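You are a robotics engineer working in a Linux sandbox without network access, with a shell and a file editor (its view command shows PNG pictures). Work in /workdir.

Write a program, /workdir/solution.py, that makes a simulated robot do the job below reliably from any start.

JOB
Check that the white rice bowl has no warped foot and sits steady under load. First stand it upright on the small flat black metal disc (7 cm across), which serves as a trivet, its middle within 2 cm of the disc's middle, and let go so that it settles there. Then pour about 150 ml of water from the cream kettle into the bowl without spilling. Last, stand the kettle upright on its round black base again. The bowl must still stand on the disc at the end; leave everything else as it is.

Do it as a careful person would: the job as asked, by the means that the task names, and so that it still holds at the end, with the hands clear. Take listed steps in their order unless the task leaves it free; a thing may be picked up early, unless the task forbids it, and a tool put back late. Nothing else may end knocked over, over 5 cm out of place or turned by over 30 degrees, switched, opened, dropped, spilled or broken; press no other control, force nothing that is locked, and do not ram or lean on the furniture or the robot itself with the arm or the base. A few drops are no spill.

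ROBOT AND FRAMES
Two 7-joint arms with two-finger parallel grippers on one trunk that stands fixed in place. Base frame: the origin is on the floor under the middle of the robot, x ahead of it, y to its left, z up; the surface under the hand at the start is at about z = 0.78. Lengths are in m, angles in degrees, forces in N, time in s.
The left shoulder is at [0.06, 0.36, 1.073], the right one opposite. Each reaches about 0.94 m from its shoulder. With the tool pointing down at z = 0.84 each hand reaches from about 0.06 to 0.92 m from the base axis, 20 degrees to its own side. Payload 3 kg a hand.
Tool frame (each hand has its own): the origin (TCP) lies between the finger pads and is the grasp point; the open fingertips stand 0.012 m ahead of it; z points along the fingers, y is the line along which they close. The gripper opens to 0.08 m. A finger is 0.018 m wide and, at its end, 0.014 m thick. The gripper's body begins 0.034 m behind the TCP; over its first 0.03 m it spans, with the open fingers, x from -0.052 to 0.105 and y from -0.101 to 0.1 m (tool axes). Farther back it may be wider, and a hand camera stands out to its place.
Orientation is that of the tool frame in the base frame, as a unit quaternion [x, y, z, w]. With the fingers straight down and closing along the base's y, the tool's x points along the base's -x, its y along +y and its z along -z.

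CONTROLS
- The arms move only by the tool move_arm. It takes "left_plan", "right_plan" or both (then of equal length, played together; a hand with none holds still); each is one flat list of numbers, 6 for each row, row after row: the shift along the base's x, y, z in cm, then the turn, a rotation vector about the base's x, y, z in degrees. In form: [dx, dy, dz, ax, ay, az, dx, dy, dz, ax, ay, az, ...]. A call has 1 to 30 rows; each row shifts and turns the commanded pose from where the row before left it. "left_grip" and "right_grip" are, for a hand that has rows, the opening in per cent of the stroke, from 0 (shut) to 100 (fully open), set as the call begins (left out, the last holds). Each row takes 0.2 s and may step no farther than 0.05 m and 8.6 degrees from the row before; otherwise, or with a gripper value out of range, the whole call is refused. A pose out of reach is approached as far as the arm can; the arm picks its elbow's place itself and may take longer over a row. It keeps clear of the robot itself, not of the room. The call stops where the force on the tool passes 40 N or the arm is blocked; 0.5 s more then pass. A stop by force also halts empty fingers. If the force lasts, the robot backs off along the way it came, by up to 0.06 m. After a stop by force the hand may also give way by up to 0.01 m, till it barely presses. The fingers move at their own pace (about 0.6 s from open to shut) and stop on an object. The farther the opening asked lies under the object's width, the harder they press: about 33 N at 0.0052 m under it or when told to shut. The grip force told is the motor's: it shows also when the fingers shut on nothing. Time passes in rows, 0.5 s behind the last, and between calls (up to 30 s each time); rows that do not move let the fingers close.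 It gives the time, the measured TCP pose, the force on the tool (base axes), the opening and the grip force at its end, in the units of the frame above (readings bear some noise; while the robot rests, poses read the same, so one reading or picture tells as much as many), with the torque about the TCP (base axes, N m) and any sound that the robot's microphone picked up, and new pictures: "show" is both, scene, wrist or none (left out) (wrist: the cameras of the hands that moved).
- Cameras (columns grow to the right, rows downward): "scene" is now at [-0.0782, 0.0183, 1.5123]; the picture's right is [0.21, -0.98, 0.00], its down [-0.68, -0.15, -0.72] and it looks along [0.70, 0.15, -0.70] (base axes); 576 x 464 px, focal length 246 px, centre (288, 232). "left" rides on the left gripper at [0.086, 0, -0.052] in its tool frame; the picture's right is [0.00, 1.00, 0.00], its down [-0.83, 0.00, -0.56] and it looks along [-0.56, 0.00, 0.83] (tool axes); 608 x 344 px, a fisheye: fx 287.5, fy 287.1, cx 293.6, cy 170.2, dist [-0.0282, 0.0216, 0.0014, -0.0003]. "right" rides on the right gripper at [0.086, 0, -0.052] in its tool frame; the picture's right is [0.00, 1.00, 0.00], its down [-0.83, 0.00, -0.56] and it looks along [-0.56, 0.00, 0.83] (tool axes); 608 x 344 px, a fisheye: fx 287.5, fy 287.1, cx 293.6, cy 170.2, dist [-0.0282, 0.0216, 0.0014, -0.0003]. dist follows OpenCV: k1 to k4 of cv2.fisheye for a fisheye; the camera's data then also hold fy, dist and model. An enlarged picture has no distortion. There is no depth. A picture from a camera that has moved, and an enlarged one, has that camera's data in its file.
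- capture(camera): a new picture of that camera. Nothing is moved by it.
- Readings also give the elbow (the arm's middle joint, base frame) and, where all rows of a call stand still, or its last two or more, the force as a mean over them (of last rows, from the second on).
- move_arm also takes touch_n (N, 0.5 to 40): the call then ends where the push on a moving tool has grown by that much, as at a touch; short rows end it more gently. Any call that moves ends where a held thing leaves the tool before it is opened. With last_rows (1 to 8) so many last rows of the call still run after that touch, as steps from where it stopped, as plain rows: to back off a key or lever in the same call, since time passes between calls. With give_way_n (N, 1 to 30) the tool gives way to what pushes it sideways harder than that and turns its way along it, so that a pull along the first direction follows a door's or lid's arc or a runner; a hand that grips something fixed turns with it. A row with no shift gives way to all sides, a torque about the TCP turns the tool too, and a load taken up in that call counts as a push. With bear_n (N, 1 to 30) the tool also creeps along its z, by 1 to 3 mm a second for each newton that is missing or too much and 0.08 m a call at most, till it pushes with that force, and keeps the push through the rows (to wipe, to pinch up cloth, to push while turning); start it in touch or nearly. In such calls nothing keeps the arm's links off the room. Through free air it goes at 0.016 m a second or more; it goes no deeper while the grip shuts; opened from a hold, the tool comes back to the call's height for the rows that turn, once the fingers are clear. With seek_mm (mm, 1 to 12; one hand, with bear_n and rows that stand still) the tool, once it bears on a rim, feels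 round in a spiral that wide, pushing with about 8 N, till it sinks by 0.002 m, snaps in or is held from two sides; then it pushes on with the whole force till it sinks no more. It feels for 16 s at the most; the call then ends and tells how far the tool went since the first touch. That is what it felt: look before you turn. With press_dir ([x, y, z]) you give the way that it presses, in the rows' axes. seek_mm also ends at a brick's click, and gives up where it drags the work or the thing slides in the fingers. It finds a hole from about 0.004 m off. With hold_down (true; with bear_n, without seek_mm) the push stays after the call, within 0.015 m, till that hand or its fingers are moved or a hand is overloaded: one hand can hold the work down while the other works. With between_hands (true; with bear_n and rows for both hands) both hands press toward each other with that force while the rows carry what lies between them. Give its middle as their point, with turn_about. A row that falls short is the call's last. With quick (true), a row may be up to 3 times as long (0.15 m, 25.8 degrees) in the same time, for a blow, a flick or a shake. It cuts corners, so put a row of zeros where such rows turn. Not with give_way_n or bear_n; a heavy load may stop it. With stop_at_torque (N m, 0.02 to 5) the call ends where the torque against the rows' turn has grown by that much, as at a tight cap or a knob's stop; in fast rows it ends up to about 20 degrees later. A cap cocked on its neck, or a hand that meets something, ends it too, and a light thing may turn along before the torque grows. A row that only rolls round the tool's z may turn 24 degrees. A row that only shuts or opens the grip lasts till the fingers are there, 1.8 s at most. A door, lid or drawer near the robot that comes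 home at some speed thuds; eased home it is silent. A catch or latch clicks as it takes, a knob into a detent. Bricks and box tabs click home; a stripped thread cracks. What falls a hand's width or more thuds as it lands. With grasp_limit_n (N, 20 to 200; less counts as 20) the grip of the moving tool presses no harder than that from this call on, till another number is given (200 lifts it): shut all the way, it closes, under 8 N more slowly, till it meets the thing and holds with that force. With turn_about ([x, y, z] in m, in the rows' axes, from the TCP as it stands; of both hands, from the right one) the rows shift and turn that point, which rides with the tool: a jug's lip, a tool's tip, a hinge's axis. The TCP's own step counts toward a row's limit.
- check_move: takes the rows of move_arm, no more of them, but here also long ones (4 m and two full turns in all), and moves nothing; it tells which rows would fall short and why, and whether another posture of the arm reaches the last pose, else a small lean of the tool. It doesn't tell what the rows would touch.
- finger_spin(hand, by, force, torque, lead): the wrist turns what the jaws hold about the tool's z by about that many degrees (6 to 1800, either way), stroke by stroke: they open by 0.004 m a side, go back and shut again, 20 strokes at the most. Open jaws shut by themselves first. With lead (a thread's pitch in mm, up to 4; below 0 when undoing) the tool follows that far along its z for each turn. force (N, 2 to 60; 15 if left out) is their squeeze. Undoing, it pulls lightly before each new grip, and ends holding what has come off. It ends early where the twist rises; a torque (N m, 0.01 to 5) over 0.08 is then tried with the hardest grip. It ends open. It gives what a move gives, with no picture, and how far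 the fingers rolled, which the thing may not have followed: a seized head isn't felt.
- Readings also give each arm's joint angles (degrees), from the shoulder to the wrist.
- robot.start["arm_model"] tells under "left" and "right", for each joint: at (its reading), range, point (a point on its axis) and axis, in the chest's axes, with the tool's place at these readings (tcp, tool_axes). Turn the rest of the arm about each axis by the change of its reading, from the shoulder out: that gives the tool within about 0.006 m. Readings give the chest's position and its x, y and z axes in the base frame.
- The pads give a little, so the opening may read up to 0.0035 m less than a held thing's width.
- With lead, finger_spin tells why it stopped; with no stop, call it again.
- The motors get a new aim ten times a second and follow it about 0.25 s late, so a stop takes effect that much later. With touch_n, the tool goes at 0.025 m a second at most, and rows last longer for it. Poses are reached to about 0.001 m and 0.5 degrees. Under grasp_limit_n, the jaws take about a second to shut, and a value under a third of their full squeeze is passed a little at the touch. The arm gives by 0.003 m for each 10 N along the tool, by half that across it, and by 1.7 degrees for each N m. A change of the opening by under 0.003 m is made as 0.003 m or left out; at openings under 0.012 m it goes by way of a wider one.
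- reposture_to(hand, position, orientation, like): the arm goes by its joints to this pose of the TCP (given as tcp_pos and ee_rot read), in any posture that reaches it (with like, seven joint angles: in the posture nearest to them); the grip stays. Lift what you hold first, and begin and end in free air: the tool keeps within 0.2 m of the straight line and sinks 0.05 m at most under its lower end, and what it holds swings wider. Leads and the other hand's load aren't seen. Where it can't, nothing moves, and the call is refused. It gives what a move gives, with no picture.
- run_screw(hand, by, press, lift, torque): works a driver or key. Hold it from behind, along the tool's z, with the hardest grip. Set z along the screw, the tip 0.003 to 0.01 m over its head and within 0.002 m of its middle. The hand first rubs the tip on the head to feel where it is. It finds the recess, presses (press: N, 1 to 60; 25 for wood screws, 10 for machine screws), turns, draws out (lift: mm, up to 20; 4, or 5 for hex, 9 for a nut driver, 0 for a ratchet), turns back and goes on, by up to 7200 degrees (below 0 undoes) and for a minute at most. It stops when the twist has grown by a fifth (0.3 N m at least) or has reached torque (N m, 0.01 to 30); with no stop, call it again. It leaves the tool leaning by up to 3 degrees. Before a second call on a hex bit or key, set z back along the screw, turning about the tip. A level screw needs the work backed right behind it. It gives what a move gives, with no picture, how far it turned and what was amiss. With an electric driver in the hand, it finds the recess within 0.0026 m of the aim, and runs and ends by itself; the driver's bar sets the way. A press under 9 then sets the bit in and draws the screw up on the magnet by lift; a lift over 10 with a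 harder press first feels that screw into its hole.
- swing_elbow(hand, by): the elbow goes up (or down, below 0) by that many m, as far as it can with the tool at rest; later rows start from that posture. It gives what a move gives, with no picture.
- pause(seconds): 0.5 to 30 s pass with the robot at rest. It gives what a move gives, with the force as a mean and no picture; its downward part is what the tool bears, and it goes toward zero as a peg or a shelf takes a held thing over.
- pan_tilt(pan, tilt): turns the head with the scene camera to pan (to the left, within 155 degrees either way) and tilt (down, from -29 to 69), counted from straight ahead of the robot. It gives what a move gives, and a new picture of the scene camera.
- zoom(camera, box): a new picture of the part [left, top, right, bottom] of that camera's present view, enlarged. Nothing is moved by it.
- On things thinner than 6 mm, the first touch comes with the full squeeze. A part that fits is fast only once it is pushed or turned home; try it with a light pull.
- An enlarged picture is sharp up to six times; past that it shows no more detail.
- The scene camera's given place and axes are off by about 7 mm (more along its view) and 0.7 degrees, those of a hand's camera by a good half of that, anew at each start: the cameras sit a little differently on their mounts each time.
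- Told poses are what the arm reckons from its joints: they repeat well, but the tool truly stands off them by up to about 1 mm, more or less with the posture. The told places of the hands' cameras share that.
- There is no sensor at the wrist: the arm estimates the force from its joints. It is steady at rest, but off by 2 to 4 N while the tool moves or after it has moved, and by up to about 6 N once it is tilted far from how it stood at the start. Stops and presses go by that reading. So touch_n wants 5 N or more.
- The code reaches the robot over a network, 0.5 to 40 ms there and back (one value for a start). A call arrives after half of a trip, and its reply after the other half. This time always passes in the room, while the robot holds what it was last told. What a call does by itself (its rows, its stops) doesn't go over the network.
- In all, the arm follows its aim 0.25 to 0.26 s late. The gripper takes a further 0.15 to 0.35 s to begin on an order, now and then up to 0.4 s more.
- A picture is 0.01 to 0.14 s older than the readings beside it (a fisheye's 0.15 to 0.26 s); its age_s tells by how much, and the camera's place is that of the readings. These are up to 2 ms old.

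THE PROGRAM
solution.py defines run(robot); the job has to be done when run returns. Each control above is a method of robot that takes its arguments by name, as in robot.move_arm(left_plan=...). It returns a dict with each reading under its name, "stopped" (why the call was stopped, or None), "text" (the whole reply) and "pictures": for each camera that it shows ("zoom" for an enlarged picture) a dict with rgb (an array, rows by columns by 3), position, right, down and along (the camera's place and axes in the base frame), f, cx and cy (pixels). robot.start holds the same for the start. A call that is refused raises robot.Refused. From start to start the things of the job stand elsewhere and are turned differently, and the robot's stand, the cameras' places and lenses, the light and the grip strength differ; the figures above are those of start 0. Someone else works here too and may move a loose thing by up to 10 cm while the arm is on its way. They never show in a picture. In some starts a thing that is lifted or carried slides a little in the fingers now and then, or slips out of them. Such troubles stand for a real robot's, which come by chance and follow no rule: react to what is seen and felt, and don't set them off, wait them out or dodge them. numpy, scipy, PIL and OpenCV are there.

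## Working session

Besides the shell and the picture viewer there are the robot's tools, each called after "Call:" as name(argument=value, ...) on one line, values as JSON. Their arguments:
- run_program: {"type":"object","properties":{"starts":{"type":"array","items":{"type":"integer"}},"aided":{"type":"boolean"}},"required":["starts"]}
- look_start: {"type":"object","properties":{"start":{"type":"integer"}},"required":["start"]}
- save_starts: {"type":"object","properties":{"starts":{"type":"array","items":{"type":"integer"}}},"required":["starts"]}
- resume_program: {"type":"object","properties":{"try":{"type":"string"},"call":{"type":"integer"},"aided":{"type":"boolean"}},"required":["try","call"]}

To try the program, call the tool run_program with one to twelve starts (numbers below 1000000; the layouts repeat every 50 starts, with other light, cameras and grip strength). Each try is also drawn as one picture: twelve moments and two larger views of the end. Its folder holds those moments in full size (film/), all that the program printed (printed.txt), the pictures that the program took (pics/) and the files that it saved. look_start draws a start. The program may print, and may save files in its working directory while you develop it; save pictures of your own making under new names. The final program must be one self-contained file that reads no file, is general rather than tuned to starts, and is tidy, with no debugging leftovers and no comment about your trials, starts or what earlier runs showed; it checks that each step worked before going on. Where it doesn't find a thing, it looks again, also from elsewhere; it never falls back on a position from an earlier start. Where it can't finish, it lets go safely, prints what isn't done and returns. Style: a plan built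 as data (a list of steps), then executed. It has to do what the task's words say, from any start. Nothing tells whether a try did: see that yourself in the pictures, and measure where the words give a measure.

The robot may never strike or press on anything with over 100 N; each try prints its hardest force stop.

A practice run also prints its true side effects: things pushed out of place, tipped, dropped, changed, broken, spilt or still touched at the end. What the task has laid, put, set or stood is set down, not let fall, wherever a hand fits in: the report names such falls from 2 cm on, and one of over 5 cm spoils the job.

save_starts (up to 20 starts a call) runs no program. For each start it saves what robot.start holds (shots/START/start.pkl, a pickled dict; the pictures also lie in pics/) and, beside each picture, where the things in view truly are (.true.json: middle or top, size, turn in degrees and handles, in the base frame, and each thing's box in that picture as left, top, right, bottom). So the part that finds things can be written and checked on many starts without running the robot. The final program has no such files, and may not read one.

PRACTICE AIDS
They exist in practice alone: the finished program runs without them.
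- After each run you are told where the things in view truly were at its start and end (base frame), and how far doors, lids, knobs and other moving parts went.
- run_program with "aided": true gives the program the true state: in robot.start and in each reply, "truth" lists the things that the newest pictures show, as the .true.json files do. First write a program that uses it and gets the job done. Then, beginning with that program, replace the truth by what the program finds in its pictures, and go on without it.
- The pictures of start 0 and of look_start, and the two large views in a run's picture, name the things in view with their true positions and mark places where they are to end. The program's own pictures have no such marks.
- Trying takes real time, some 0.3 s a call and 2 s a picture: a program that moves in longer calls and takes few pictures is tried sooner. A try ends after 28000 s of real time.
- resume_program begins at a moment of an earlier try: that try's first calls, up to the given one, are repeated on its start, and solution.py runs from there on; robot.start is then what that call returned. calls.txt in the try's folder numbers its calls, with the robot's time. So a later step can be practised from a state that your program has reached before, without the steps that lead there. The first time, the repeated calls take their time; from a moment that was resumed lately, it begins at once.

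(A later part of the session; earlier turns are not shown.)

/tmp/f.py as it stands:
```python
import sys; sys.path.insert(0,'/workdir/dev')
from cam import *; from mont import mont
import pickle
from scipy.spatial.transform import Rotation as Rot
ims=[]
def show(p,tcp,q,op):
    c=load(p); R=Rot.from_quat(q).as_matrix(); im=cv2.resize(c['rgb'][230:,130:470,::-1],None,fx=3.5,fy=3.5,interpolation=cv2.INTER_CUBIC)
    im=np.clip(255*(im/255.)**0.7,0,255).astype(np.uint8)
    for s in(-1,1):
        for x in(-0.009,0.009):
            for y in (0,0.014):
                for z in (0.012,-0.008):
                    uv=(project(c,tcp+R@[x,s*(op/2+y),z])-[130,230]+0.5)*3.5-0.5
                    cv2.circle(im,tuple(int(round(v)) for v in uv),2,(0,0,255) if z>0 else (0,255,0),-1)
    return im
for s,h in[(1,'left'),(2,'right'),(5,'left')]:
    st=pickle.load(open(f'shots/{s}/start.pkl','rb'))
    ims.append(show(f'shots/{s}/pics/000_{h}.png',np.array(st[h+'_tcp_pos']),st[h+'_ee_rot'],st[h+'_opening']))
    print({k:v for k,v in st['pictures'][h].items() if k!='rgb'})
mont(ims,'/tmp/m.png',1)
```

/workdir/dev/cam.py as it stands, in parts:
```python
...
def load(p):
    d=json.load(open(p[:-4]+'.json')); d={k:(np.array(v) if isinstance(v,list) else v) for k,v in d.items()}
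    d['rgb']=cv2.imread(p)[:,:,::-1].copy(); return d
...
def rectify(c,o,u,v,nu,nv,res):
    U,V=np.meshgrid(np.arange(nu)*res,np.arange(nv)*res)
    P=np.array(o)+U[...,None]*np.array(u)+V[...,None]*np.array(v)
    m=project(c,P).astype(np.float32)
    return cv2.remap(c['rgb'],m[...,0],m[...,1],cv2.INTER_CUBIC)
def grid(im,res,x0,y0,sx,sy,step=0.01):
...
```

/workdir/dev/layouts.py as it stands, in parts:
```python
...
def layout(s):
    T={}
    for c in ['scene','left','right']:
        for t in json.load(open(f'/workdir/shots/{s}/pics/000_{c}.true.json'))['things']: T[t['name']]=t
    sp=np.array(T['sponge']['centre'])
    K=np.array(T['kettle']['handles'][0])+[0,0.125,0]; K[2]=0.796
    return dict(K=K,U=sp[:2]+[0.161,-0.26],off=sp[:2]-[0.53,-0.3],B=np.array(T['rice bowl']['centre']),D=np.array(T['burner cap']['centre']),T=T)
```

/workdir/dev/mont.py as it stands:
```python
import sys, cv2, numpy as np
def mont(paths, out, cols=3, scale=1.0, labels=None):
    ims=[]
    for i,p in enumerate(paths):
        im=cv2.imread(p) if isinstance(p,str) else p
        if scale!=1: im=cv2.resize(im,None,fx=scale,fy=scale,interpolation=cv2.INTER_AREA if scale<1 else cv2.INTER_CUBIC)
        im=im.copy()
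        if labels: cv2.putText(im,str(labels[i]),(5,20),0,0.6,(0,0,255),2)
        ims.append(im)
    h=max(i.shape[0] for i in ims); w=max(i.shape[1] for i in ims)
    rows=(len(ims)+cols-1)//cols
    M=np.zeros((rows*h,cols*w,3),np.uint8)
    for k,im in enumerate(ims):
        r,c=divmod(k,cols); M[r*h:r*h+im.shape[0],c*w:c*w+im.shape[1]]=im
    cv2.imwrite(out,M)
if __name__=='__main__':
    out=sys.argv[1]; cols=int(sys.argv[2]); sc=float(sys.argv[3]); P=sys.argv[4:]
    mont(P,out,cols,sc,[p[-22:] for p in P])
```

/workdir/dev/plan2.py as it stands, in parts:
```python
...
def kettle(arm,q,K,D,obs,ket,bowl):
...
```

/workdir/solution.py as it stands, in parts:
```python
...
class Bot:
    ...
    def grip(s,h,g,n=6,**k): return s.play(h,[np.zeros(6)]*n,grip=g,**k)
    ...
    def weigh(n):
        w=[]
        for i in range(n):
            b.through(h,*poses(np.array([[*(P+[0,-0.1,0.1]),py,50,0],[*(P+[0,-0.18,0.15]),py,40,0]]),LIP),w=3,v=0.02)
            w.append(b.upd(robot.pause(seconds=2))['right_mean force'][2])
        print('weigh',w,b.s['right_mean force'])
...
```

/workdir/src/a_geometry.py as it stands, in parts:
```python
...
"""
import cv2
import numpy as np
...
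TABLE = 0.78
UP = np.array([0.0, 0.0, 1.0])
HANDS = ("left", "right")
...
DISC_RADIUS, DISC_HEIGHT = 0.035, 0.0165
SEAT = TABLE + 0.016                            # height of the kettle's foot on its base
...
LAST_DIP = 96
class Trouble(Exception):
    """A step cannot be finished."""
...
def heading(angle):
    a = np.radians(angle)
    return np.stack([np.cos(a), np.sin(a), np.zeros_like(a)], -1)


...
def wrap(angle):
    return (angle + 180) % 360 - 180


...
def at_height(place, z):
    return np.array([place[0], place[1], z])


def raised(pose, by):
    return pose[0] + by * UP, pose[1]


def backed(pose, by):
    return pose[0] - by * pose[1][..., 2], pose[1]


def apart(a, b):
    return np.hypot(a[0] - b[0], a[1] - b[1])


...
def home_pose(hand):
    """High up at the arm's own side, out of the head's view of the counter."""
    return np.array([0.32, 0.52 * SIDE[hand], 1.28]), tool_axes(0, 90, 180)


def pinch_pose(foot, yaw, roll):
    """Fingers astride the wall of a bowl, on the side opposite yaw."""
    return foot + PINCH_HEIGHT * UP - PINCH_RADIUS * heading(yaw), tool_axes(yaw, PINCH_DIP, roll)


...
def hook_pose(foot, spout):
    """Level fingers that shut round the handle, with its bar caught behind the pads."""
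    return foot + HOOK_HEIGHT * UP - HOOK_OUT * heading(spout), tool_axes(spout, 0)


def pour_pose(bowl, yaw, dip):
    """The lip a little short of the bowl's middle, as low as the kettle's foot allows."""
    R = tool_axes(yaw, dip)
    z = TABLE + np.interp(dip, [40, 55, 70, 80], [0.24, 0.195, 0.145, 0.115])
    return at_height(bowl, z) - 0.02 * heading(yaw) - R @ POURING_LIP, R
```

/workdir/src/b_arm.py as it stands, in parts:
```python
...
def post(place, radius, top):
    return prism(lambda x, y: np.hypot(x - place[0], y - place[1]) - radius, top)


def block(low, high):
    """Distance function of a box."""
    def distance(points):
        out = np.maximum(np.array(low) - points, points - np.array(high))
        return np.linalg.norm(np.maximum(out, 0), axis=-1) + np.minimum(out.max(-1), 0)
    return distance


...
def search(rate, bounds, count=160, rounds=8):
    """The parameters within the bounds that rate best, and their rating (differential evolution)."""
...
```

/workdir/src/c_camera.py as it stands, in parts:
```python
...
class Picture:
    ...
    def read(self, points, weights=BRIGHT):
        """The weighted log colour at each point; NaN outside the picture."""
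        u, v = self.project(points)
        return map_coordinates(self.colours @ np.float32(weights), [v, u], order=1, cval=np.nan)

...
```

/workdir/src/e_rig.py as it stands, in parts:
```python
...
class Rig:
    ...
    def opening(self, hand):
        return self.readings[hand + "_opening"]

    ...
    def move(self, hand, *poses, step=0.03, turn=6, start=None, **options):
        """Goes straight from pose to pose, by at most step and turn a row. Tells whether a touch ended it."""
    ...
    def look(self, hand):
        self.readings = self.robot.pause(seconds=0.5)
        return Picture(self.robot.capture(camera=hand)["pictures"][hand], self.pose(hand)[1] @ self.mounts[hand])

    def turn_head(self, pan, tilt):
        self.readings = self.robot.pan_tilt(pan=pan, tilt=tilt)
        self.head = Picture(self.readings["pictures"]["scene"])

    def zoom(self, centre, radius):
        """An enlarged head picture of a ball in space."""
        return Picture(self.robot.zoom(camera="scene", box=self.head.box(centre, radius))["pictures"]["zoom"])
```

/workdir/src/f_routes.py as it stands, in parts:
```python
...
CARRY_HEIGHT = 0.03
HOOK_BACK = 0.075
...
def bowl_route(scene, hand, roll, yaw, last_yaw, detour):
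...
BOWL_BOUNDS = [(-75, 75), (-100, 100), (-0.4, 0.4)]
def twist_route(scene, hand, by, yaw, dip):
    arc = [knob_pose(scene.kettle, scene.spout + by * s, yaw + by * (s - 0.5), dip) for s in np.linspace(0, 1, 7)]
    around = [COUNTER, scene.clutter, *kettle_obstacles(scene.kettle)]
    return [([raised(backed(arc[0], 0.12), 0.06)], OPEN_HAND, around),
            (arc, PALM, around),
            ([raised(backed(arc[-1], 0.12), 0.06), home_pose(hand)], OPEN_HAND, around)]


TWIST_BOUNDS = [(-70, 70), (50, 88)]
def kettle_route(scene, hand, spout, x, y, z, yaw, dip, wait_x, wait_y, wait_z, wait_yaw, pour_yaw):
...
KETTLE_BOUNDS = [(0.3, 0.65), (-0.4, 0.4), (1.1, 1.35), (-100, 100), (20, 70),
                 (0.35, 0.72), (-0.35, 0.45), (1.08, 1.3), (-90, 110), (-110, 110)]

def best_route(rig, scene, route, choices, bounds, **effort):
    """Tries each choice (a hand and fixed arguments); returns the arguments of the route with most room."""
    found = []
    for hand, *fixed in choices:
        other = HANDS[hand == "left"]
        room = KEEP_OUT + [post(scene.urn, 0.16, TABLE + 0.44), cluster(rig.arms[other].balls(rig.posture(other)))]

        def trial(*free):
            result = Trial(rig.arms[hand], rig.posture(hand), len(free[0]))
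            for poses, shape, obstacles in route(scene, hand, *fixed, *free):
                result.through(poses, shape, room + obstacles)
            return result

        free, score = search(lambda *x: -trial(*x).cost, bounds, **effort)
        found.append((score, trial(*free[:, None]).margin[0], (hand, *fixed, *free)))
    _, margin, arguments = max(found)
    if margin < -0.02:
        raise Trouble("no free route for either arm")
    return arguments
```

```bash
cd /workdir && python - <<'E'
s=open('src/f_routes.py').read()
s=s.replace('def best_route(rig, scene, route, choices, bounds, **effort):','def best_route(rig, scene, route, choices, bounds, count=40, rounds=3, price=lambda *free: 0):')
s=s.replace("search(lambda *x: -trial(*x).cost, bounds, **effort)","search(lambda *x: -trial(*x).cost - price(*x), bounds, count, rounds)")
open('src/f_routes.py','w').write(s)
E
cat > src/g_job.py <<'E'
# ---------------------------------------------------------------- the job

class Job:
    def __init__(self, robot):
        self.rig = Rig(robot)
        self.scene = SimpleNamespace()
        self.hand, self.load = None, None
        self.trail = []                 # the working hand's way back to its home pose

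    def go(self, *poses, **options):
        for pose in poses:
            self.trail.append(self.rig.pose(self.hand))
            self.rig.move(self.hand, pose, **options)

    def go_back(self, mark=0, **options):
        if self.trail[mark:]:
            self.rig.move(self.hand, *self.trail[mark:][::-1], **options)
            del self.trail[mark:]

    def clear_view(self):
        for hand in HANDS:
            home = home_pose(hand)
            self.rig.move(hand, (np.array([0.38, self.rig.pose(hand)[0][1], home[0][2]]), home[1]), home)

    def survey(self):
        self.rig.turn_head(5, 45)
        survey(self.rig, self.scene)

    def place_bowl(self):
        rig, scene = self.rig, self.scene
        arguments = best_route(rig, scene, bowl_route, [(hand, roll) for hand in HANDS for roll in (90, -90)], BOWL_BOUNDS)
        hand, roll, yaw = arguments[:3]
        self.hand = hand
        self.go(raised(pinch_pose(scene.bowl, yaw, roll), 0.2), grip=50)
        for distance, reach in ((0.11, 0.035), (0.045, 0.012)):
            self.go(backed(pinch_pose(scene.bowl, yaw, roll), distance))
            scene.bowl = fit_bowl(rig.look(hand), scene.bowl, reach)
        self.go(pinch_pose(scene.bowl, yaw, roll), step=0.01, touch_n=8)
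        if not 0.002 < rig.grip(hand, 0) < 0.012:
            raise Trouble("the fingers missed the bowl's wall")
        self.load = "bowl"
        lifted, *way = bowl_route(scene, *arguments)[2][0]
        rig.move(hand, lifted, step=0.01)
        rig.move(hand, *way, step=0.02, turn=4)
        picture = rig.look(hand)
        scene.disc = fit_disc(picture, scene.disc, 0.035)
        p, R = rig.pose(hand)
        foot = fit_bowl(picture, p - pinch_pose(np.zeros(3), arguments[3], roll)[0], 0.012)
        over = p + at_height(scene.disc, TABLE + CARRY_HEIGHT) - foot, R
        rig.move(hand, over, step=0.012)
        foot = fit_bowl(rig.look(hand), at_height(scene.disc, TABLE + CARRY_HEIGHT), 0.012)
        down = over[0] + at_height(scene.disc, TABLE - 0.004) - foot, R
        touched = rig.move(hand, down, step=0.002, touch_n=5)
        print("bowl down", touched, round(rig.pose(hand)[0][2] - down[0][2] - 0.004, 4))
        rig.grip(hand, 40)
        self.load = None
        self.trail[1:] = []
        there = rig.pose(hand)
        rig.move(hand, backed(there, 0.05), step=0.012)
        rig.move(hand, backed(there, 0.11))
        scene.bowl = fit_bowl(rig.look(hand), at_height(scene.disc, TABLE + DISC_HEIGHT), 0.025)
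        print("bowl off by", round(apart(scene.bowl, scene.disc), 4))
        rig.move(hand, raised(there, 0.2))
        self.go_back()

    def turn_kettle(self):
        rig, scene = self.rig, self.scene
        goal = best_route(rig, scene, kettle_route, [(hand,) for hand in HANDS], [(-50, 50)] + KETTLE_BOUNDS, 160, 12,
                          lambda spout, *_: 0.001 * np.abs(wrap(spout - scene.spout)))[1]
        for _ in range(6):
            by = wrap(goal - scene.spout)
            if abs(by) < 5:
                return
            self.twist(by / np.ceil(abs(by) / 48))
        raise Trouble("the kettle does not turn on its base")

    def twist(self, by):
        rig, scene = self.rig, self.scene
        arguments = best_route(rig, scene, twist_route, [(hand, by) for hand in HANDS], TWIST_BOUNDS)
        hand = self.hand = arguments[0]
        self.go(*twist_route(scene, *arguments)[0][0], grip=60)
        scene.kettle, scene.spout = fit_kettle(rig.look(hand), scene.kettle, scene.spout, 0.035)
        self.go(backed(twist_route(scene, *arguments)[1][0][0], 0.05))
        scene.kettle, scene.spout = fit_kettle(rig.look(hand), scene.kettle, scene.spout, 0.012)
        first, *arc = twist_route(scene, *arguments)[1][0]
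        self.go(first, step=0.01, touch_n=8)
        if not 0.015 < rig.grip(hand, 0) < 0.03:
            raise Trouble("the fingers missed the lid's knob")
        rig.move(hand, *arc, turn=4)
        rig.grip(hand, 60)
        self.trail[1:] = [*twist_route(scene, *arguments)[2][0][:1], backed(arc[-1], 0.05)]
        self.go_back(1)
        scene.kettle, scene.spout = fit_kettle(rig.look(hand), scene.kettle, scene.spout + by, 0.02)
        self.go_back()

    def lift_kettle(self):
        rig, scene = self.rig, self.scene
        self.base_seen = fit_base(rig.zoom(scene.kettle + 0.08 * UP, 0.2), scene.kettle, 0.03)
        self.route = best_route(rig, scene, kettle_route, [(hand, scene.spout) for hand in HANDS], KETTLE_BOUNDS, 160, 12)
        hand = self.hand = self.route[0]
        self.go(*kettle_route(scene, *self.route)[0][0], grip=70)
        scene.kettle, scene.spout = fit_kettle(rig.look(hand), scene.kettle, scene.spout, 0.02)
        self.go(backed(hook_pose(scene.kettle, scene.spout), HOOK_BACK))
        scene.kettle, scene.spout = fit_kettle(rig.look(hand), scene.kettle, scene.spout, 0.012)
        hook = hook_pose(scene.kettle, scene.spout)
        self.go(hook, step=0.01, touch_n=7)
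        rig.grip(hand, 0, grasp_limit_n=20, give_way_n=6)
        rig.grip(hand, 0, grasp_limit_n=200)
        self.seat, self.tare = rig.pose(hand), rig.weigh(hand)
        self.load = "kettle"
        rig.move(hand, raised(self.seat, 0.025), step=0.005)
        weight = rig.weigh(hand) - self.tare
        print("kettle weighs", round(weight, 1), rig.opening(hand), hand, np.round(self.route[1:], 2).tolist())
        fit_kettle(rig.look(hand), scene.kettle + 0.025 * UP, scene.spout, 0.012)
        self.mark = len(self.trail)
        legs = kettle_route(scene, hand, scene.spout, *self.route[2:])
        self.go(*legs[2][0], *legs[3][0], step=0.02, turn=3)

    def pour(self):
        rig, scene = self.rig, self.scene
        dry = rig.zoom(scene.bowl + 0.04 * UP, 0.1)
        fit_bowl(dry, scene.bowl, 0.03)
        fit_base(rig.zoom(scene.kettle, 0.2), scene.kettle, 0.03)
        dip = 55
        for amount in (75, 30):
            dip = self.tip_out(amount, dip) - 4
            rig.weigh(self.hand, 3)
            water_in(dry, rig.zoom(scene.bowl + 0.04 * UP, 0.1), scene.bowl)

    def tip_out(self, amount, dip):
        rig, hand, mark = self.rig, self.hand, len(self.trail)
        aim = lambda dip: pour_pose(self.scene.bowl, self.route[-1], dip)
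        self.go(aim(40), aim(55), step=0.02, turn=3)
        if dip > 55:
            self.go(*[aim(d) for d in np.linspace(55, dip, 4)[1:]], step=0.01, turn=1.5)
        poured, log = 0, []
        while poured < amount and dip < LAST_DIP:
            by = 1 if poured or amount < 50 else 2
            rig.move(hand, aim(dip + by), start=aim(dip), step=0.003, turn=0.5)
            dip += by
            loads = [rig.weigh(hand, s) for s in (0.5, 0.5, 1, 1, 1)]
            flow = 102 * (loads[1] - loads[-1])
            if flow > 4 or poured:
                poured += flow
            log.append((round(dip), [round(102 * (x - loads[-1])) for x in loads[:-1]]))
        print("poured", round(poured), log[-9:])
        rig.zoom(self.scene.bowl + 0.04 * UP, 0.1)
        self.go_back(mark, step=0.02, turn=3)
        return dip

    def return_kettle(self):
        rig, hand, scene = self.rig, self.hand, self.scene
        fit_base(rig.zoom(scene.kettle, 0.2), scene.kettle, 0.03)
        self.go_back(self.mark, step=0.02, turn=3)
        fit_kettle(rig.look(hand), scene.kettle + 0.025 * UP, scene.spout, 0.012)
        rig.move(hand, self.seat, step=0.002)
        print("kettle down", round(rig.weigh(hand) - self.tare, 1))
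        fit_kettle(rig.look(hand), scene.kettle, scene.spout, 0.012)
        rig.grip(hand, 70)
        self.load = None
        self.go_back(len(self.trail) - 1, step=0.012)
        fit_kettle(rig.look(hand), scene.kettle, scene.spout, 0.012)
        self.go_back()


PLAN = [
    ("clear the view of the counter", Job.clear_view),
    ("find the bowl, the disc and the kettle", Job.survey),
    ("stand the bowl on the disc", Job.place_bowl),
    ("find the bowl, the disc and the kettle", Job.survey),
    ("turn the kettle's handle to where a hand can take it", Job.turn_kettle),
    ("lift the kettle", Job.lift_kettle),
    ("pour 150 ml into the bowl", Job.pour),
    ("stand the kettle on its base", Job.return_kettle),
    ("find the bowl, the disc and the kettle", Job.survey),
]


def run(robot):
    job = Job(robot)
    for name, step in PLAN:
        try:
            step(job)
        except Trouble as trouble:
            print(f"Could not {name}: {trouble}")
            return
E
sed -i 's/^import cv2$/from types import SimpleNamespace\n\nimport cv2/' src/a_geometry.py
cat > dev/shim.py <<'E'


# ---- development shim: truth in place of vision, with a log of pictures
import pickle, sys
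class Spy:
    def __init__(s, robot): s.r=robot; s.start=robot.start; s.Refused=robot.Refused; s.T={}; s.last=robot.start; s.note(robot.start); s.log=[]; s.n=0
    def note(s, rep):
        if 'left_tcp_pos' in rep: s.last=rep
        for t in rep.get('truth') or []:
            old=s.T.get(t['name'])
            if old and 'centre' in t and t['name'] in ('rice bowl','burner cap','kettle base','kettle','mug','sponge') and np.linalg.norm(np.subtract(t['centre'],old['centre']))>0.012:
                hs=[np.linalg.norm(np.subtract(s.last[h+'_tcp_pos'],t['centre'])) for h in HANDS]
                if t['name'] not in('rice bowl','kettle') or not s.touched.get(t['name']): print('MOVED',t['name'],old['centre'],t['centre'],'call',s.n,'t',s.last['t'],np.round(hs,2))
            s.T[t['name']]=t
    touched={}
    def __getattr__(s, name):
        def call(**k):
            rep=getattr(s.r,name)(**k); s.n+=1
            for h in HANDS:
                if k.get(h+'_grip')==0: s.touched['rice bowl' if not s.touched else 'kettle']=True
            s.note(rep)
            if rep.get('sound'): print('SOUND',s.n,rep['sound'])
            return rep
        return call
def record(tag,pic,**k):
    d=dict(pic.data); d['rgb']=np.asarray(d['rgb'])
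    SPY.log.append(dict(tag=tag,line=sys._getframe(2).f_code.co_name,pic=d,eye=pic.eye,T=dict(SPY.T),call=SPY.n,rd={k:v for k,v in SPY.last.items() if k not in('pictures','truth','text','arm_model')},**k))
def true_kettle():
    k=SPY.T['kettle']; h=np.array(k['handles'][0]); return at_height(h-0.125*heading(k['yaw']),SEAT),wrap(k['yaw']+180)
def true_bowl():
    b=SPY.T['rice bowl']; return np.array(b['centre'])-0.0315*UP
def mount_error(pic,pose): return np.zeros(3)
def fit_bowl(pic,guess,reach):
    record('bowl',pic,guess=guess,reach=reach); b=true_bowl()
    if apart(b,guess)>reach: print('bowl far from guess',b,guess)
    return b
def fit_disc(pic,guess,reach):
    record('disc',pic,guess=guess,reach=reach); return at_height(SPY.T['burner cap']['centre'],TABLE)
def fit_kettle(pic,guess,spout,reach):
    record('kettle',pic,guess=guess,spout=spout,reach=reach); k=SPY.T['kettle']
    if sys._getframe(1).f_code.co_name=='return_kettle' or guess[2]>SEAT+0.01: print(' k',(1000*(true_kettle()[0]-SPY.T['kettle base']['centre'])[:2]).round(),k['yaw'],'tilt',k['tilt'],k['foot_top_z'])
    return true_kettle()
def fit_base(pic,guess,reach):
    record('base',pic,guess=guess,reach=reach); return at_height(SPY.T['kettle base']['centre'],SEAT)
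def water_in(dry,wet,bowl):
    record('water',wet,guess=bowl)
def survey(rig,scene):
    record('head',rig.head); record('wide',rig.zoom(np.array([0.6,0,0.85]),0.5)); T=SPY.T
    scene.bowl=true_bowl(); scene.disc=at_height(T['burner cap']['centre'],TABLE); scene.kettle,scene.spout=true_kettle()
    scene.urn=np.array(T['urn lid']['centre']); scene.eye=rig.head.eye
    mugs=[block((0.83,scene.kettle[1]+0.2,0),(2,2,0.875)),post(scene.urn[:2]+[-0.26,1.28],0.11,0.85)]+[post(T[m]['centre'],0.055,0.875) for m in T if 'mug' in m]
    scene.clutter=lambda p:np.min([m(p) for m in mugs],0)
    record('bowlzoom',rig.zoom(scene.bowl+0.04*UP,0.12))
_run=run
def run(robot):
    global SPY
    SPY=Spy(robot)
    try: _run(SPY)
    finally:
        pickle.dump(dict(log=SPY.log,start={k:v for k,v in robot.start.items()}),open('log.pkl','wb')); print('end t',SPY.last['t'],'calls',SPY.n,SPY.T['rice bowl']['tilt'])
E
cat src/a_geometry.py > solution.py; for f in b_arm c_camera e_rig f_routes g_job; do cat src/$f.py >> solution.py; echo >> solution.py; done; cat dev/shim.py >> solution.py; python -c "import solution"
```

```text
(no output)
```

Call:
run_program(starts=[50,54], aided=true)

```text
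start 50: the program crashed; ended at 21 s after 9 calls; force stops 0; side effects: none; picture: runs/018_start50/film.png
truly, at the start (base frame, m): rice bowl middle [0.587, 0.112, 0.812], turned 122.0 degrees; burner cap middle [0.376, 0.333, 0.788], turned -163.0 degrees; kettle middle [0.79, -0.129, 0.894], turned -90.0 degrees; kettle lid middle [0.791, -0.101, 0.995], turned to -0.0 degrees (shut 0.0, open 82.0); kettle switch middle [0.693, -0.153, 0.818], turned to -0.0 degrees (shut 0.0, open 14.0); microwave power dial middle [0.59, 0.547, 0.974], turned to 180.0 degrees (shut 0.0, open 180.0); sponge middle [0.53, -0.3, 0.795]; microwave timer dial middle [0.59, 0.547, 0.877], turned to -0.0 degrees (shut 0.0, open 300.0); mug middle [0.713, 0.386, 0.828], turned -80.0 degrees; kettle base middle [0.79, -0.098, 0.791], turned -90.0 degrees; urn lid middle [0.691, -0.56, 1.187], turned -90.0 degrees
truly, at the end (base frame, m): rice bowl middle [0.587, 0.112, 0.812], turned 122.0 degrees; burner cap middle [0.376, 0.333, 0.788], turned -163.0 degrees; kettle middle [0.79, -0.129, 0.894], turned -90.0 degrees; kettle base top [0.79, -0.098, 0.797], turned 0.0 degrees; kettle switch middle [0.693, -0.153, 0.818], turned to -0.0 degrees (shut 0.0, open 14.0); kettle lid middle [0.791, -0.101, 0.995], turned to -0.0 degrees (shut 0.0, open 82.0); mug middle [0.851, 0.135, 0.828], turned -86.0 degrees; kettle base middle [0.79, -0.098, 0.791], turned -90.0 degrees; mug middle [0.713, 0.386, 0.828], turned -80.0 degrees; mug middle [0.846, 0.261, 0.828], turned -103.0 degrees; microwave power dial middle [0.59, 0.547, 0.974], turned to 180.0 degrees (shut 0.0, open 180.0); sponge middle [0.53, -0.3, 0.795]
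truly, parts that move: kettle lid turns from 0 (shut) to 82 (open) degrees: -0 at the start, -0 to -0 on the way, -0 at the end; kettle switch turns from 0 (shut) to 14 (open) degrees: -0 at the start, -0 to -0 on the way, -0 at the end; microwave power dial turns from 0 (shut) to 180 (open) degrees: 180 at the start, 180 to 180 on the way, 180 at the end; microwave timer dial turns from 0 (shut) to 300 (open) degrees: -0 at the start, -0 to -0 on the way, -0 at the end; urn tap lever turns from 0 (shut) to 60 (open) degrees: 0 at the start, 0 to 0 on the way, 0 at the end
MOVED mug [0.713, 0.386, 0.828] [0.851, 0.135, 0.828] call 6 t 18.1 [0.8  0.38]
MOVED mug [0.851, 0.135, 0.828] [0.713, 0.386, 0.828] call 6 t 18.1 [0.61 0.4 ]
MOVED mug [0.713, 0.386, 0.828] [0.846, 0.261, 0.828] call 6 t 18.1 [0.74 0.41]
MOVED mug [0.846, 0.261, 0.828] [0.851, 0.135, 0.828] call 7 t 20.2 [0.8  0.37]
MOVED mug [0.851, 0.135, 0.828] [0.713, 0.386, 0.828] call 7 t 20.2 [0.61 0.37]
MOVED mug [0.713, 0.386, 0.828] [0.846, 0.261, 0.828] call 7 t 20.2 [0.74 0.4 ]
MOVED mug [0.846, 0.261, 0.828] [0.851, 0.135, 0.828] call 8 t 21.2 [0.8  0.37]
MOVED mug [0.851, 0.135, 0.828] [0.713, 0.386, 0.828] call 8 t 21.2 [0.61 0.37]
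MOVED mug [0.713, 0.386, 0.828] [0.846, 0.261, 0.828] call 8 t 21.2 [0.74 0.4 ]
MOVED mug [0.846, 0.261, 0.828] [0.851, 0.135, 0.828] call 9 t 21.2 [0.8  0.37]
end t 21.2 calls 9 0
Traceback (most recent call last):
  File "solution.py", line 722, in run
    try: _run(SPY)
         ~~~~^^^^^
  File "solution.py", line 660, in run
    step(job)
    ~~~~^^^^^
  File "solution.py", line 514, in place_bowl
    scene.bowl = fit_bowl(rig.look(hand), scene.bowl, reach)
                          ~~~~~~~~^^^^^^
  File "solution.py", line 380, in look
    return Picture(self.robot.capture(camera=hand)["pictures"][hand], self.pose(hand)[1] @ self.mounts[hand])
                   ~~~~~~~~~~~~~~~~~~^^^^^^^^^^^^^
  File "solution.py", line 685, in call
    s.note(rep)
    ~~~~~~^^^^^
  File "solution.py", line 675, in note
    if old and 'centre' in t and t['name'] in ('rice bowl','burner cap','kettle base','kettle','mug','sponge') and np.linalg.norm(np.subtract(t['centre'],old['centre']))>0.012:
                                                                                                                                                          ~~~^^^^^^^^^^
KeyError: 'centre'

start 54: the program ran to its end; ended at 555 s after 363 calls; force stops 0; side effects: none; picture: runs/018_start54/film.png
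truly, at the start (base frame, m): rice bowl middle [0.555, 0.112, 0.812], turned 132.0 degrees; burner cap middle [0.379, -0.144, 0.788], turned -19.0 degrees; kettle middle [0.79, -0.369, 0.894], turned -90.0 degrees; urn tap lever middle [0.535, -0.61, 0.953], turned to 0.0 degrees (shut 0.0, open 60.0); sponge middle [0.53, -0.35, 0.795]; kettle lid middle [0.791, -0.341, 0.995], turned to -0.0 degrees (shut 0.0, open 82.0); urn heat dial middle [0.582, -0.55, 0.831], turned to 180.0 degrees (shut 180.0, open 0.0); kettle switch middle [0.693, -0.393, 0.818], turned to -0.0 degrees (shut 0.0, open 14.0); urn middle [0.665, -0.61, 0.975], turned -90.0 degrees; kettle base middle [0.79, -0.338, 0.791], turned -90.0 degrees; tea towel middle [0.371, -0.653, 0.781], its own corners [[0.291, -0.5, 0.782], [0.289, -0.796, 0.781], [0.442, -0.803, 0.781], [0.444, -0.507, 0.782]], 100% lying open
truly, at the end (base frame, m): rice bowl middle [0.378, -0.149, 0.828], turned 88.0 degrees; burner cap middle [0.379, -0.144, 0.788], turned -19.0 degrees; kettle middle [0.782, -0.335, 0.896], turned 142.0 degrees; urn lid middle [0.691, -0.61, 1.187], turned -90.0 degrees; urn tap lever middle [0.535, -0.61, 0.953], turned to 0.0 degrees (shut 0.0, open 60.0); microwave power dial middle [0.59, 0.497, 0.974], turned to 180.0 degrees (shut 0.0, open 180.0)
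truly, parts that move: urn tap lever turns from 0 (shut) to 60 (open) degrees: 0 at the start, 0 to 0 on the way, 0 at the end; kettle lid turns from 0 (shut) to 82 (open) degrees: -0 at the start, -0 to 0.2 on the way, -0 at the end; urn heat dial turns from 180 (shut) to 0 (open) degrees: 180 at the start, 180 to 180 on the way, 180 at the end; kettle switch turns from 0 (shut) to 14 (open) degrees: -0 at the start, -0 to -0 on the way, 0 at the end; microwave power dial turns from 0 (shut) to 180 (open) degrees: 180 at the start, 180 to 180 on the way, 180 at the end; microwave timer dial turns from 0 (shut) to 300 (open) degrees: -0 at the start, -0 to -0 on the way, -0 at the end; tea table right drawer slides from 0 (shut) to 320 (open) mm: 0 at the start, 0 to 0 on the way, 0 at the end
 1, 1]), (91, [0, -3, -2, -1]), (92, [-4, -1, 1, -1]), (93, [2, 2, 0, 0]), (94, [5, 3, 3, 0]), (95, [6, 6, 4, 4]), (96, [-4, -3, -3, -1])]
poured 4 [(93, [-7, -5, -3, -1]), (94, [1, -1, 0, -2]), (95, [-3, 0, -2, 0]), (96, [4, 4, 2, 1])]
MOVED mug [0.846, 0.021, 0.828] [0.851, -0.105, 0.828] call 348 t 533.0 [0.94 0.26]
MOVED mug [0.851, -0.105, 0.828] [0.846, 0.021, 0.828] call 348 t 533.0 [0.85 0.35]
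MOVED mug [0.846, 0.021, 0.828] [0.851, -0.105, 0.828] call 349 t 534.1 [0.94 0.26]
MOVED mug [0.851, -0.105, 0.828] [0.846, 0.021, 0.828] call 349 t 534.1 [0.85 0.35]
MOVED mug [0.846, 0.021, 0.828] [0.851, -0.105, 0.828] call 350 t 534.1 [0.94 0.26]
MOVED mug [0.851, -0.105, 0.828] [0.846, 0.021, 0.828] call 350 t 534.1 [0.85 0.35]
 k [ 4. -5.] 142.0 tilt 12 [0.803, 1.041]
MOVED mug [0.846, 0.021, 0.828] [0.851, -0.105, 0.828] call 351 t 537.1 [0.94 0.25]
MOVED mug [0.851, -0.105, 0.828] [0.846, 0.021, 0.828] call 351 t 537.1 [0.85 0.35]
MOVED mug [0.846, 0.021, 0.828] [0.851, -0.105, 0.828] call 352 t 538.6 [0.94 0.25]
MOVED mug [0.851, -0.105, 0.828] [0.846, 0.021, 0.828] call 352 t 538.6 [0.85 0.35]
kettle down 1.2
MOVED mug [0.846, 0.021, 0.828] [0.851, -0.105, 0.828] call 353 t 539.7 [0.94 0.25]
MOVED mug [0.851, -0.105, 0.828] [0.846, 0.021, 0.828] call 353 t 539.7 [0.85 0.35]
MOVED mug [0.846, 0.021, 0.828] [0.851, -0.105, 0.828] call 354 t 539.7 [0.94 0.25]
MOVED mug [0.851, -0.105, 0.828] [0.846, 0.021, 0.828] call 354 t 539.7 [0.85 0.35]
 k [ 2. -9.] 141.0 tilt 14 [0.78, 1.023]
MOVED mug [0.846, 0.021, 0.828] [0.851, -0.105, 0.828] call 355 t 542.6 [0.94 0.25]
MOVED mug [0.851, -0.105, 0.828] [0.846, 0.021, 0.828] call 355 t 542.6 [0.85 0.35]
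MOVED mug [0.846, 0.021, 0.828] [0.851, -0.105, 0.828] call 356 t 544.7 [0.94 0.26]
MOVED mug [0.851, -0.105, 0.828] [0.846, 0.021, 0.828] call 356 t 544.7 [0.85 0.34]
MOVED mug [0.846, 0.021, 0.828] [0.713, 0.146, 0.828] call 356 t 544.7 [0.71 0.4 ]
MOVED mug [0.713, 0.146, 0.828] [0.851, -0.105, 0.828] call 357 t 545.7 [0.94 0.26]
MOVED mug [0.851, -0.105, 0.828] [0.846, 0.021, 0.828] call 357 t 545.7 [0.85 0.34]
MOVED mug [0.846, 0.021, 0.828] [0.713, 0.146, 0.828] call 357 t 545.7 [0.71 0.4 ]
MOVED mug [0.713, 0.146, 0.828] [0.851, -0.105, 0.828] call 358 t 545.7 [0.94 0.26]
MOVED mug [0.851, -0.105, 0.828] [0.846, 0.021, 0.828] call 358 t 545.7 [0.85 0.34]
MOVED mug [0.846, 0.021, 0.828] [0.713, 0.146, 0.828] call 358 t 545.7 [0.71 0.4 ]
 k [ 16. -15.] 142.0 tilt 4 [0.791, 1.001]
end t 554.8 calls 363 5
```

```bash
cd /workdir && grep -v "MOVED mug" runs/018_start54/printed.txt | cut -c1-500
```

```text
bowl down True 0.017
bowl off by 0.0041
kettle weighs 14.0 0.0 right [-38.0, 0.51, -0.25, 1.13, -66.57, 26.42, 0.45, -0.07, 1.21, -44.19, -50.01]
 k [-4. -2.] 141.0 tilt 3 [0.806, 1.015]
poured 41 [(88, [1, -1, -2, 0]), (89, [1, 0, -2, -1]), (90, [41, 1, 1, 1]), (91, [0, -3, -2, -1]), (92, [-4, -1, 1, -1]), (93, [2, 2, 0, 0]), (94, [5, 3, 3, 0]), (95, [6, 6, 4, 4]), (96, [-4, -3, -3, -1])]
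poured 4 [(93, [-7, -5, -3, -1]), (94, [1, -1, 0, -2]), (95, [-3, 0, -2, 0]), (96, [4, 4, 2, 1])]
 k [ 4. -5.] 142.0 tilt 12 [0.803, 1.041]
kettle down 1.2
 k [ 2. -9.] 141.0 tilt 14 [0.78, 1.023]
 k [ 16. -15.] 142.0 tilt 4 [0.791, 1.001]
end t 554.8 calls 363 5
```

View /workdir/runs/018_start54/film.png

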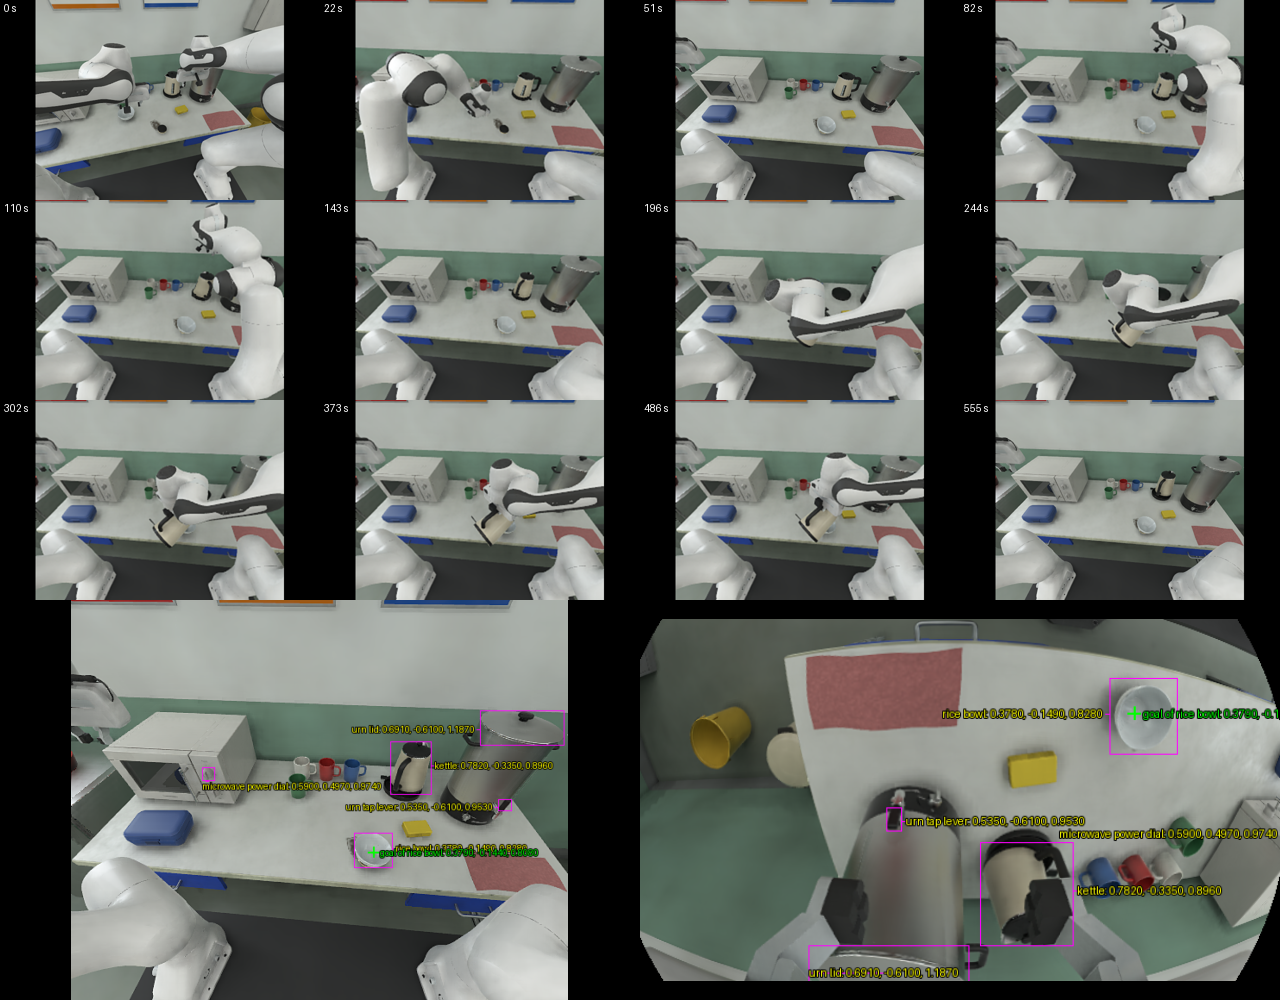

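```bash
cd /workdir && ls -la --time-style=full-iso runs/018_start54/ | head -20; ls -l --time-style=full-iso runs/018_start54/pics | grep png | awk '{print $7,$9}' | cut -c1-8,19- | tr '\n' ' '; cat > dev/logs.py <<'E'
import pickle,glob,numpy as np,cv2
def log(run):
    p=glob.glob(f'/workdir/runs/{run}*/**/log.pkl',recursive=True)[0]; return pickle.load(open(p,'rb'))
E
python - <<'E'
import sys; sys.path.insert(0,'/workdir/dev')
from logs import *
from mont import mont
from scipy.spatial.transform import Rotation
L=log('018_start54')['log']
for e in L:
    k=e['T']['kettle']; R=Rotation.from_quat(e['rd']['right_ee_rot']).as_matrix()
    print(e['call'],e['rd']['t'],e['tag'],e['line'],'tilt',k['tilt'],'dip %.0f'%np.degrees(np.arcsin(-R[2,2])),e['rd']['right_opening'],((np.array(k['handles'][0])-e['rd']['right_tcp_pos'])@R).round(3))
ims=[e for e in L if e['tag']=='kettle'][-6:]
mont([e['pic']['rgb'][:,:,::-1] for e in ims],'/tmp/m.png',3,1,[e['call'] for e in ims])
E
```

```text
total 27336
drwxr-xr-x  4 agent agent     4096 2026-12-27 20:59:06.671461486 +0000 .
drwxr-xr-x 21 agent agent     4096 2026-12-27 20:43:33.083432621 +0000 ..
-rw-r--r--  1 agent agent     6721 1970-01-01 00:00:00.000000000 +0000 calls.txt
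drwxr-xr-x  2 agent agent     4096 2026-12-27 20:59:06.639461485 +0000 film
-rw-r--r--  1 agent agent  1149998 1970-01-01 00:00:00.000000000 +0000 film.png
-rw-r--r--  1 agent agent 26759766 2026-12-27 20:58:43.395460766 +0000 log.pkl
drwxr-xr-x  2 agent agent     4096 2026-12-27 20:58:43.375542726 +0000 pics
-rw-r--r--  1 agent agent    12529 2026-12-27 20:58:43.395460766 +0000 printed.txt
-rw-r--r--  1 agent agent    33070 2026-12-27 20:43:33.089211869 +0000 solution.py
00:00:00 000_left.png 00:00:00 000_right.png 00:00:00 000_scene.png 00:00:00 004_scene.png 00:00:00 005_zoom.png 00:00:00 006_zoom.png 00:00:00 011_left.png 00:00:00 014_left.png 00:00:00 022_left.png 00:00:00 025_left.png 00:00:00 033_left.png 00:00:00 037_scene.png 00:00:00 038_zoom.png 00:00:00 039_zoom.png 00:00:00 043_right.png 00:00:00 046_right.png 00:00:00 056_right.png 00:00:00 061_right.png 00:00:00 064_right.png 00:00:00 074_right.png 00:00:00 079_right.png 00:00:00 082_right.png 00:00:00 091_right.png 00:00:00 094_zoom.png 00:00:00 099_right.png 00:00:00 102_right.png 00:00:00 112_right.png 00:00:00 117_zoom.png 00:00:00 118_zoom.png 00:00:00 348_zoom.png 00:00:00 352_zoom.png 00:00:00 384_zoom.png 00:00:00 388_zoom.png 00:00:00 389_zoom.png 00:00:00 392_right.png 00:00:00 396_right.png 00:00:00 401_right.png 00:00:00 404_scene.png 00:00:00 405_zoom.png 00:00:00 406_zoom.png 3 9.5 head survey tilt 0 dip 90 0.0799 [-0.47   0.057  0.371]
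4 9.5 wide survey tilt 0 dip 90 0.0799 [-0.47   0.057  0.371]
5 9.5 bowlzoom survey tilt 0 dip 90 0.0799 [-0.47   0.057  0.371]
9 17.8 bowl place_bowl tilt 0 dip 90 0.0799 [-0.47   0.057  0.371]
12 20.0 bowl place_bowl tilt 0 dip 90 0.0799 [-0.47   0.057  0.371]
18 31.6 disc place_bowl tilt 0 dip 90 0.0799 [-0.47   0.057  0.371]
18 31.6 bowl place_bowl tilt 0 dip 90 0.0799 [-0.47   0.057  0.371]
21 34.3 bowl place_bowl tilt 0 dip 90 0.0799 [-0.47   0.057  0.371]
27 43.0 bowl place_bowl tilt 0 dip 90 0.0799 [-0.47   0.057  0.371]
30 50.7 head survey tilt 0 dip 90 0.0799 [-0.47   0.057  0.371]
31 50.7 wide survey tilt 0 dip 90 0.0799 [-0.47   0.057  0.371]
32 50.7 bowlzoom survey tilt 0 dip 90 0.0799 [-0.47   0.057  0.371]
35 65.5 kettle twist tilt 0 dip 70 0.0479 [-0.002 -0.123  0.302]
38 68.1 kettle twist tilt 0 dip 71 0.0479 [-0.023 -0.122  0.177]
45 81.9 kettle twist tilt 0 dip 70 0.0479 [-0.009 -0.117  0.304]
49 93.5 kettle twist tilt 0 dip 72 0.0479 [ 0.089 -0.132  0.271]
52 96.2 kettle twist tilt 0 dip 72 0.0479 [ 0.07  -0.131  0.144]
59 110.2 kettle twist tilt 0 dip 72 0.0476 [ 0.089 -0.133  0.272]
63 121.1 kettle twist tilt 0 dip 72 0.0476 [ 0.166 -0.072  0.245]
66 123.7 kettle twist tilt 0 dip 72 0.0476 [ 0.148 -0.068  0.119]
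73 138.4 kettle twist tilt 0 dip 72 0.0479 [ 0.165 -0.072  0.245]
75 142.8 base lift_kettle tilt 0 dip 90 0.0479 [-0.368  0.258  0.372]
79 160.2 kettle lift_kettle tilt 0 dip 0 0.0558 [-0.182 -0.001  0.053]
82 162.9 kettle lift_kettle tilt 0 dip -0 0.0558 [-0.032  0.001  0.052]
90 178.9 kettle lift_kettle tilt 3 dip 0 0.0 [-0.035  0.    -0.025]
94 185.7 bowl pour tilt 35 dip 30 0.0 [-0.036  0.    -0.027]
95 185.7 base pour tilt 35 dip 30 0.0 [-0.036  0.    -0.027]
312 472.3 water pour tilt 29 dip 32 0.0003 [-0.043 -0.001 -0.025]
346 527.9 water pour tilt 17 dip 32 0.0003 [-0.047  0.001 -0.015]
347 527.9 base return_kettle tilt 17 dip 32 0.0003 [-0.047  0.001 -0.015]
350 534.1 kettle return_kettle tilt 12 dip 2 0.0003 [-0.047  0.001 -0.015]
354 539.7 kettle return_kettle tilt 14 dip 0 0.0003 [-0.047  0.001 -0.015]
358 545.7 kettle return_kettle tilt 4 dip 0 0.0564 [-0.035  0.001  0.074]
361 554.8 head survey tilt 4 dip 90 0.0564 [-0.388  0.245  0.373]
362 554.8 wide survey tilt 4 dip 90 0.0564 [-0.388  0.245  0.373]
363 554.8 bowlzoom survey tilt 4 dip 90 0.0564 [-0.388  0.245  0.373]
```

View /tmp/m.png

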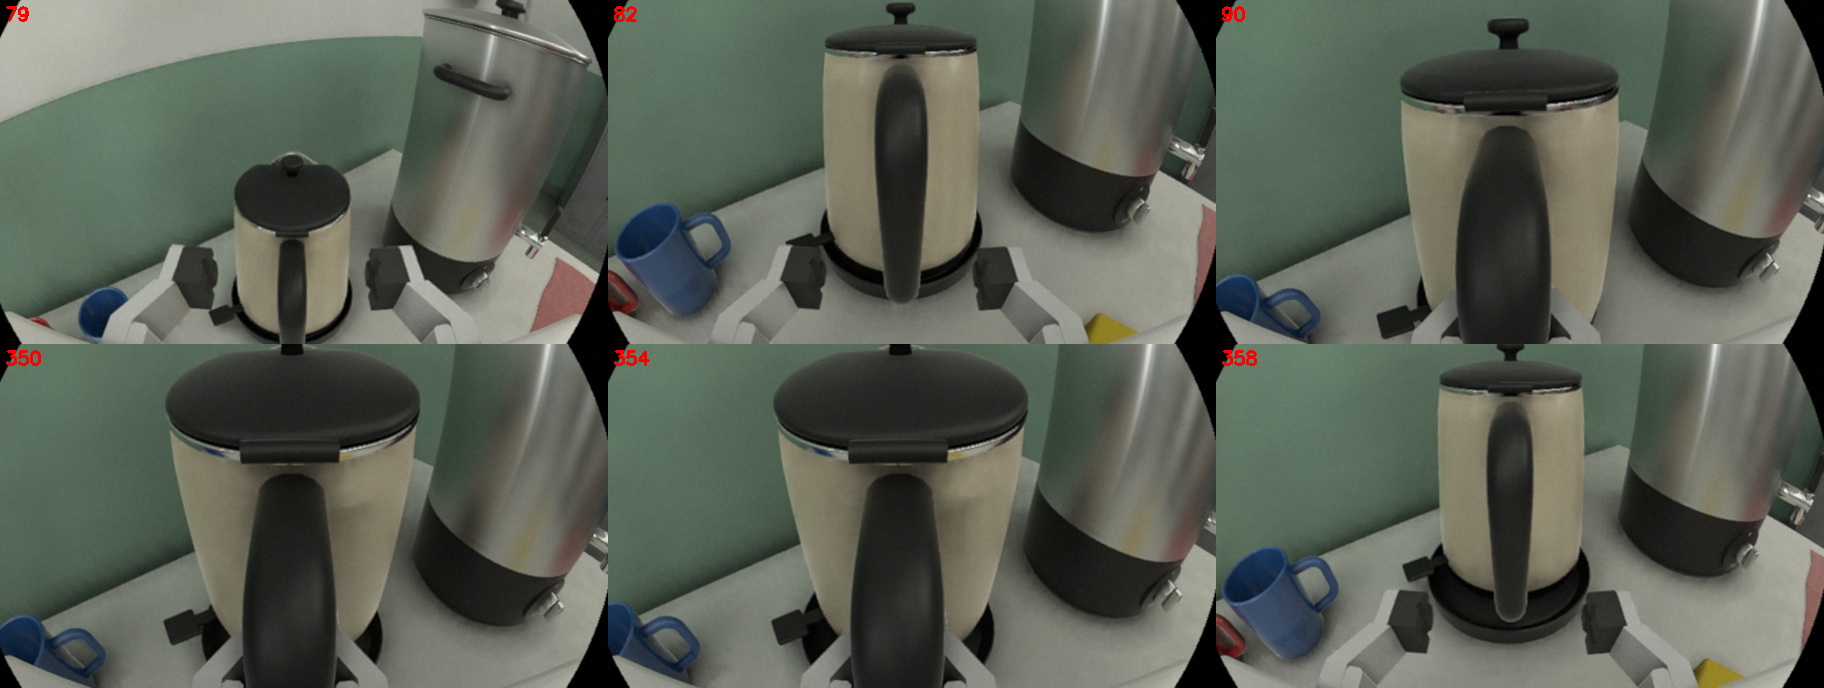

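```bash
cd /workdir && ls dev runs; python - <<'E'
import sys; sys.path.insert(0,'/workdir/dev')
from cam import *; from layouts import layout; from mont import mont
ims=[]
for s in (31,22):
    c=load(f'shots/{s}/pics/000_right.png'); K=layout(s)['K']; print(c['position']-K)
    im=rectify(c,K+[0,0.11,0.24],[0,-1,0],[0,0,-1],650,680,0.0004)
    ims.append(grid(im,0.0004,-0.11,0.24,1,-1)[:,:,::-1])
ims.append(cv2.imread('runs/018_start54/pics/348_zoom.png'))
mont(ims,'/tmp/m.png',3)
E
cat dev/e4.py | head -40
```

```text
dev:
__pycache__
cam.py
e1.py
e2.py
e3.py
e4.py
e5.py
e6.py
e7.py
e8.py
e9.py
kin.py
layouts.py
lib.py
logs.py
mont.py
plan1.py
plan2.py
plan3.py
proto.py
shim.py
summ.py

runs:
003_start0
004_start0
005_start0
006_start0
006_start3
007_start0
007_start3
008_start25
009_start3
010_start3
011_start3
012_start3
013_start3
014_start3
015_start3
016_start3
017_start3
018_start50
018_start54
[-0.2236 -0.0484  0.3387]
[-0.2837 -0.0716  0.4065]
def run(robot):
    b=Bot(robot); h='right'
    K=np.array(b.T['kettle']['handles'][0])+[0,0.125,0]; K[2]=0.796
    if K[1]<-0.09:
        turn=60; R=frame([np.cos(.52),np.sin(.52),0],[0,-1,0]); g=[0,-0.090,0.173]; q=[71,42,-43,108,-93,55,58]
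    else:
        turn=110; R=frame([0,1,0],[0,0,1]); g=[0,-0.122+0.021,0.12]; q=[50,47,-10,100,-115,70,-25]
    turn_kettle(b,h,K,turn)
    Rz=Rot.from_euler('z',-turn,degrees=True); R=Rz*R; g=K+Rz.apply(g); z=R.apply([0,0,1])
    b.go(h,g-z*0.1+[0,0,0.18],DOWN)
    repost(b,h,g-z*0.1+[0,0,0.15],R,q); b.say(h,'rep')
    b.go(h,g-z*0.07,R,grip=60,show='both'); b.say(h,'pre')
    b.go(h,g,R,v=0.01,show='both',touch_n=6); brief(b,h,'at')
    b.grip(h,0,show='both'); brief(b,h,'shut')
    for i in range(4):
        b.go(h,b.pose(h)[0]+[0,0,0.015],v=0.005,show='both'); brief(b,h,'lift')
    b.upd(robot.pause(seconds=5))
    b.upd(robot.capture(camera='scene')); brief(b,h,'pause')
    robot.zoom(camera='scene',box=[220,130,400,280])
```

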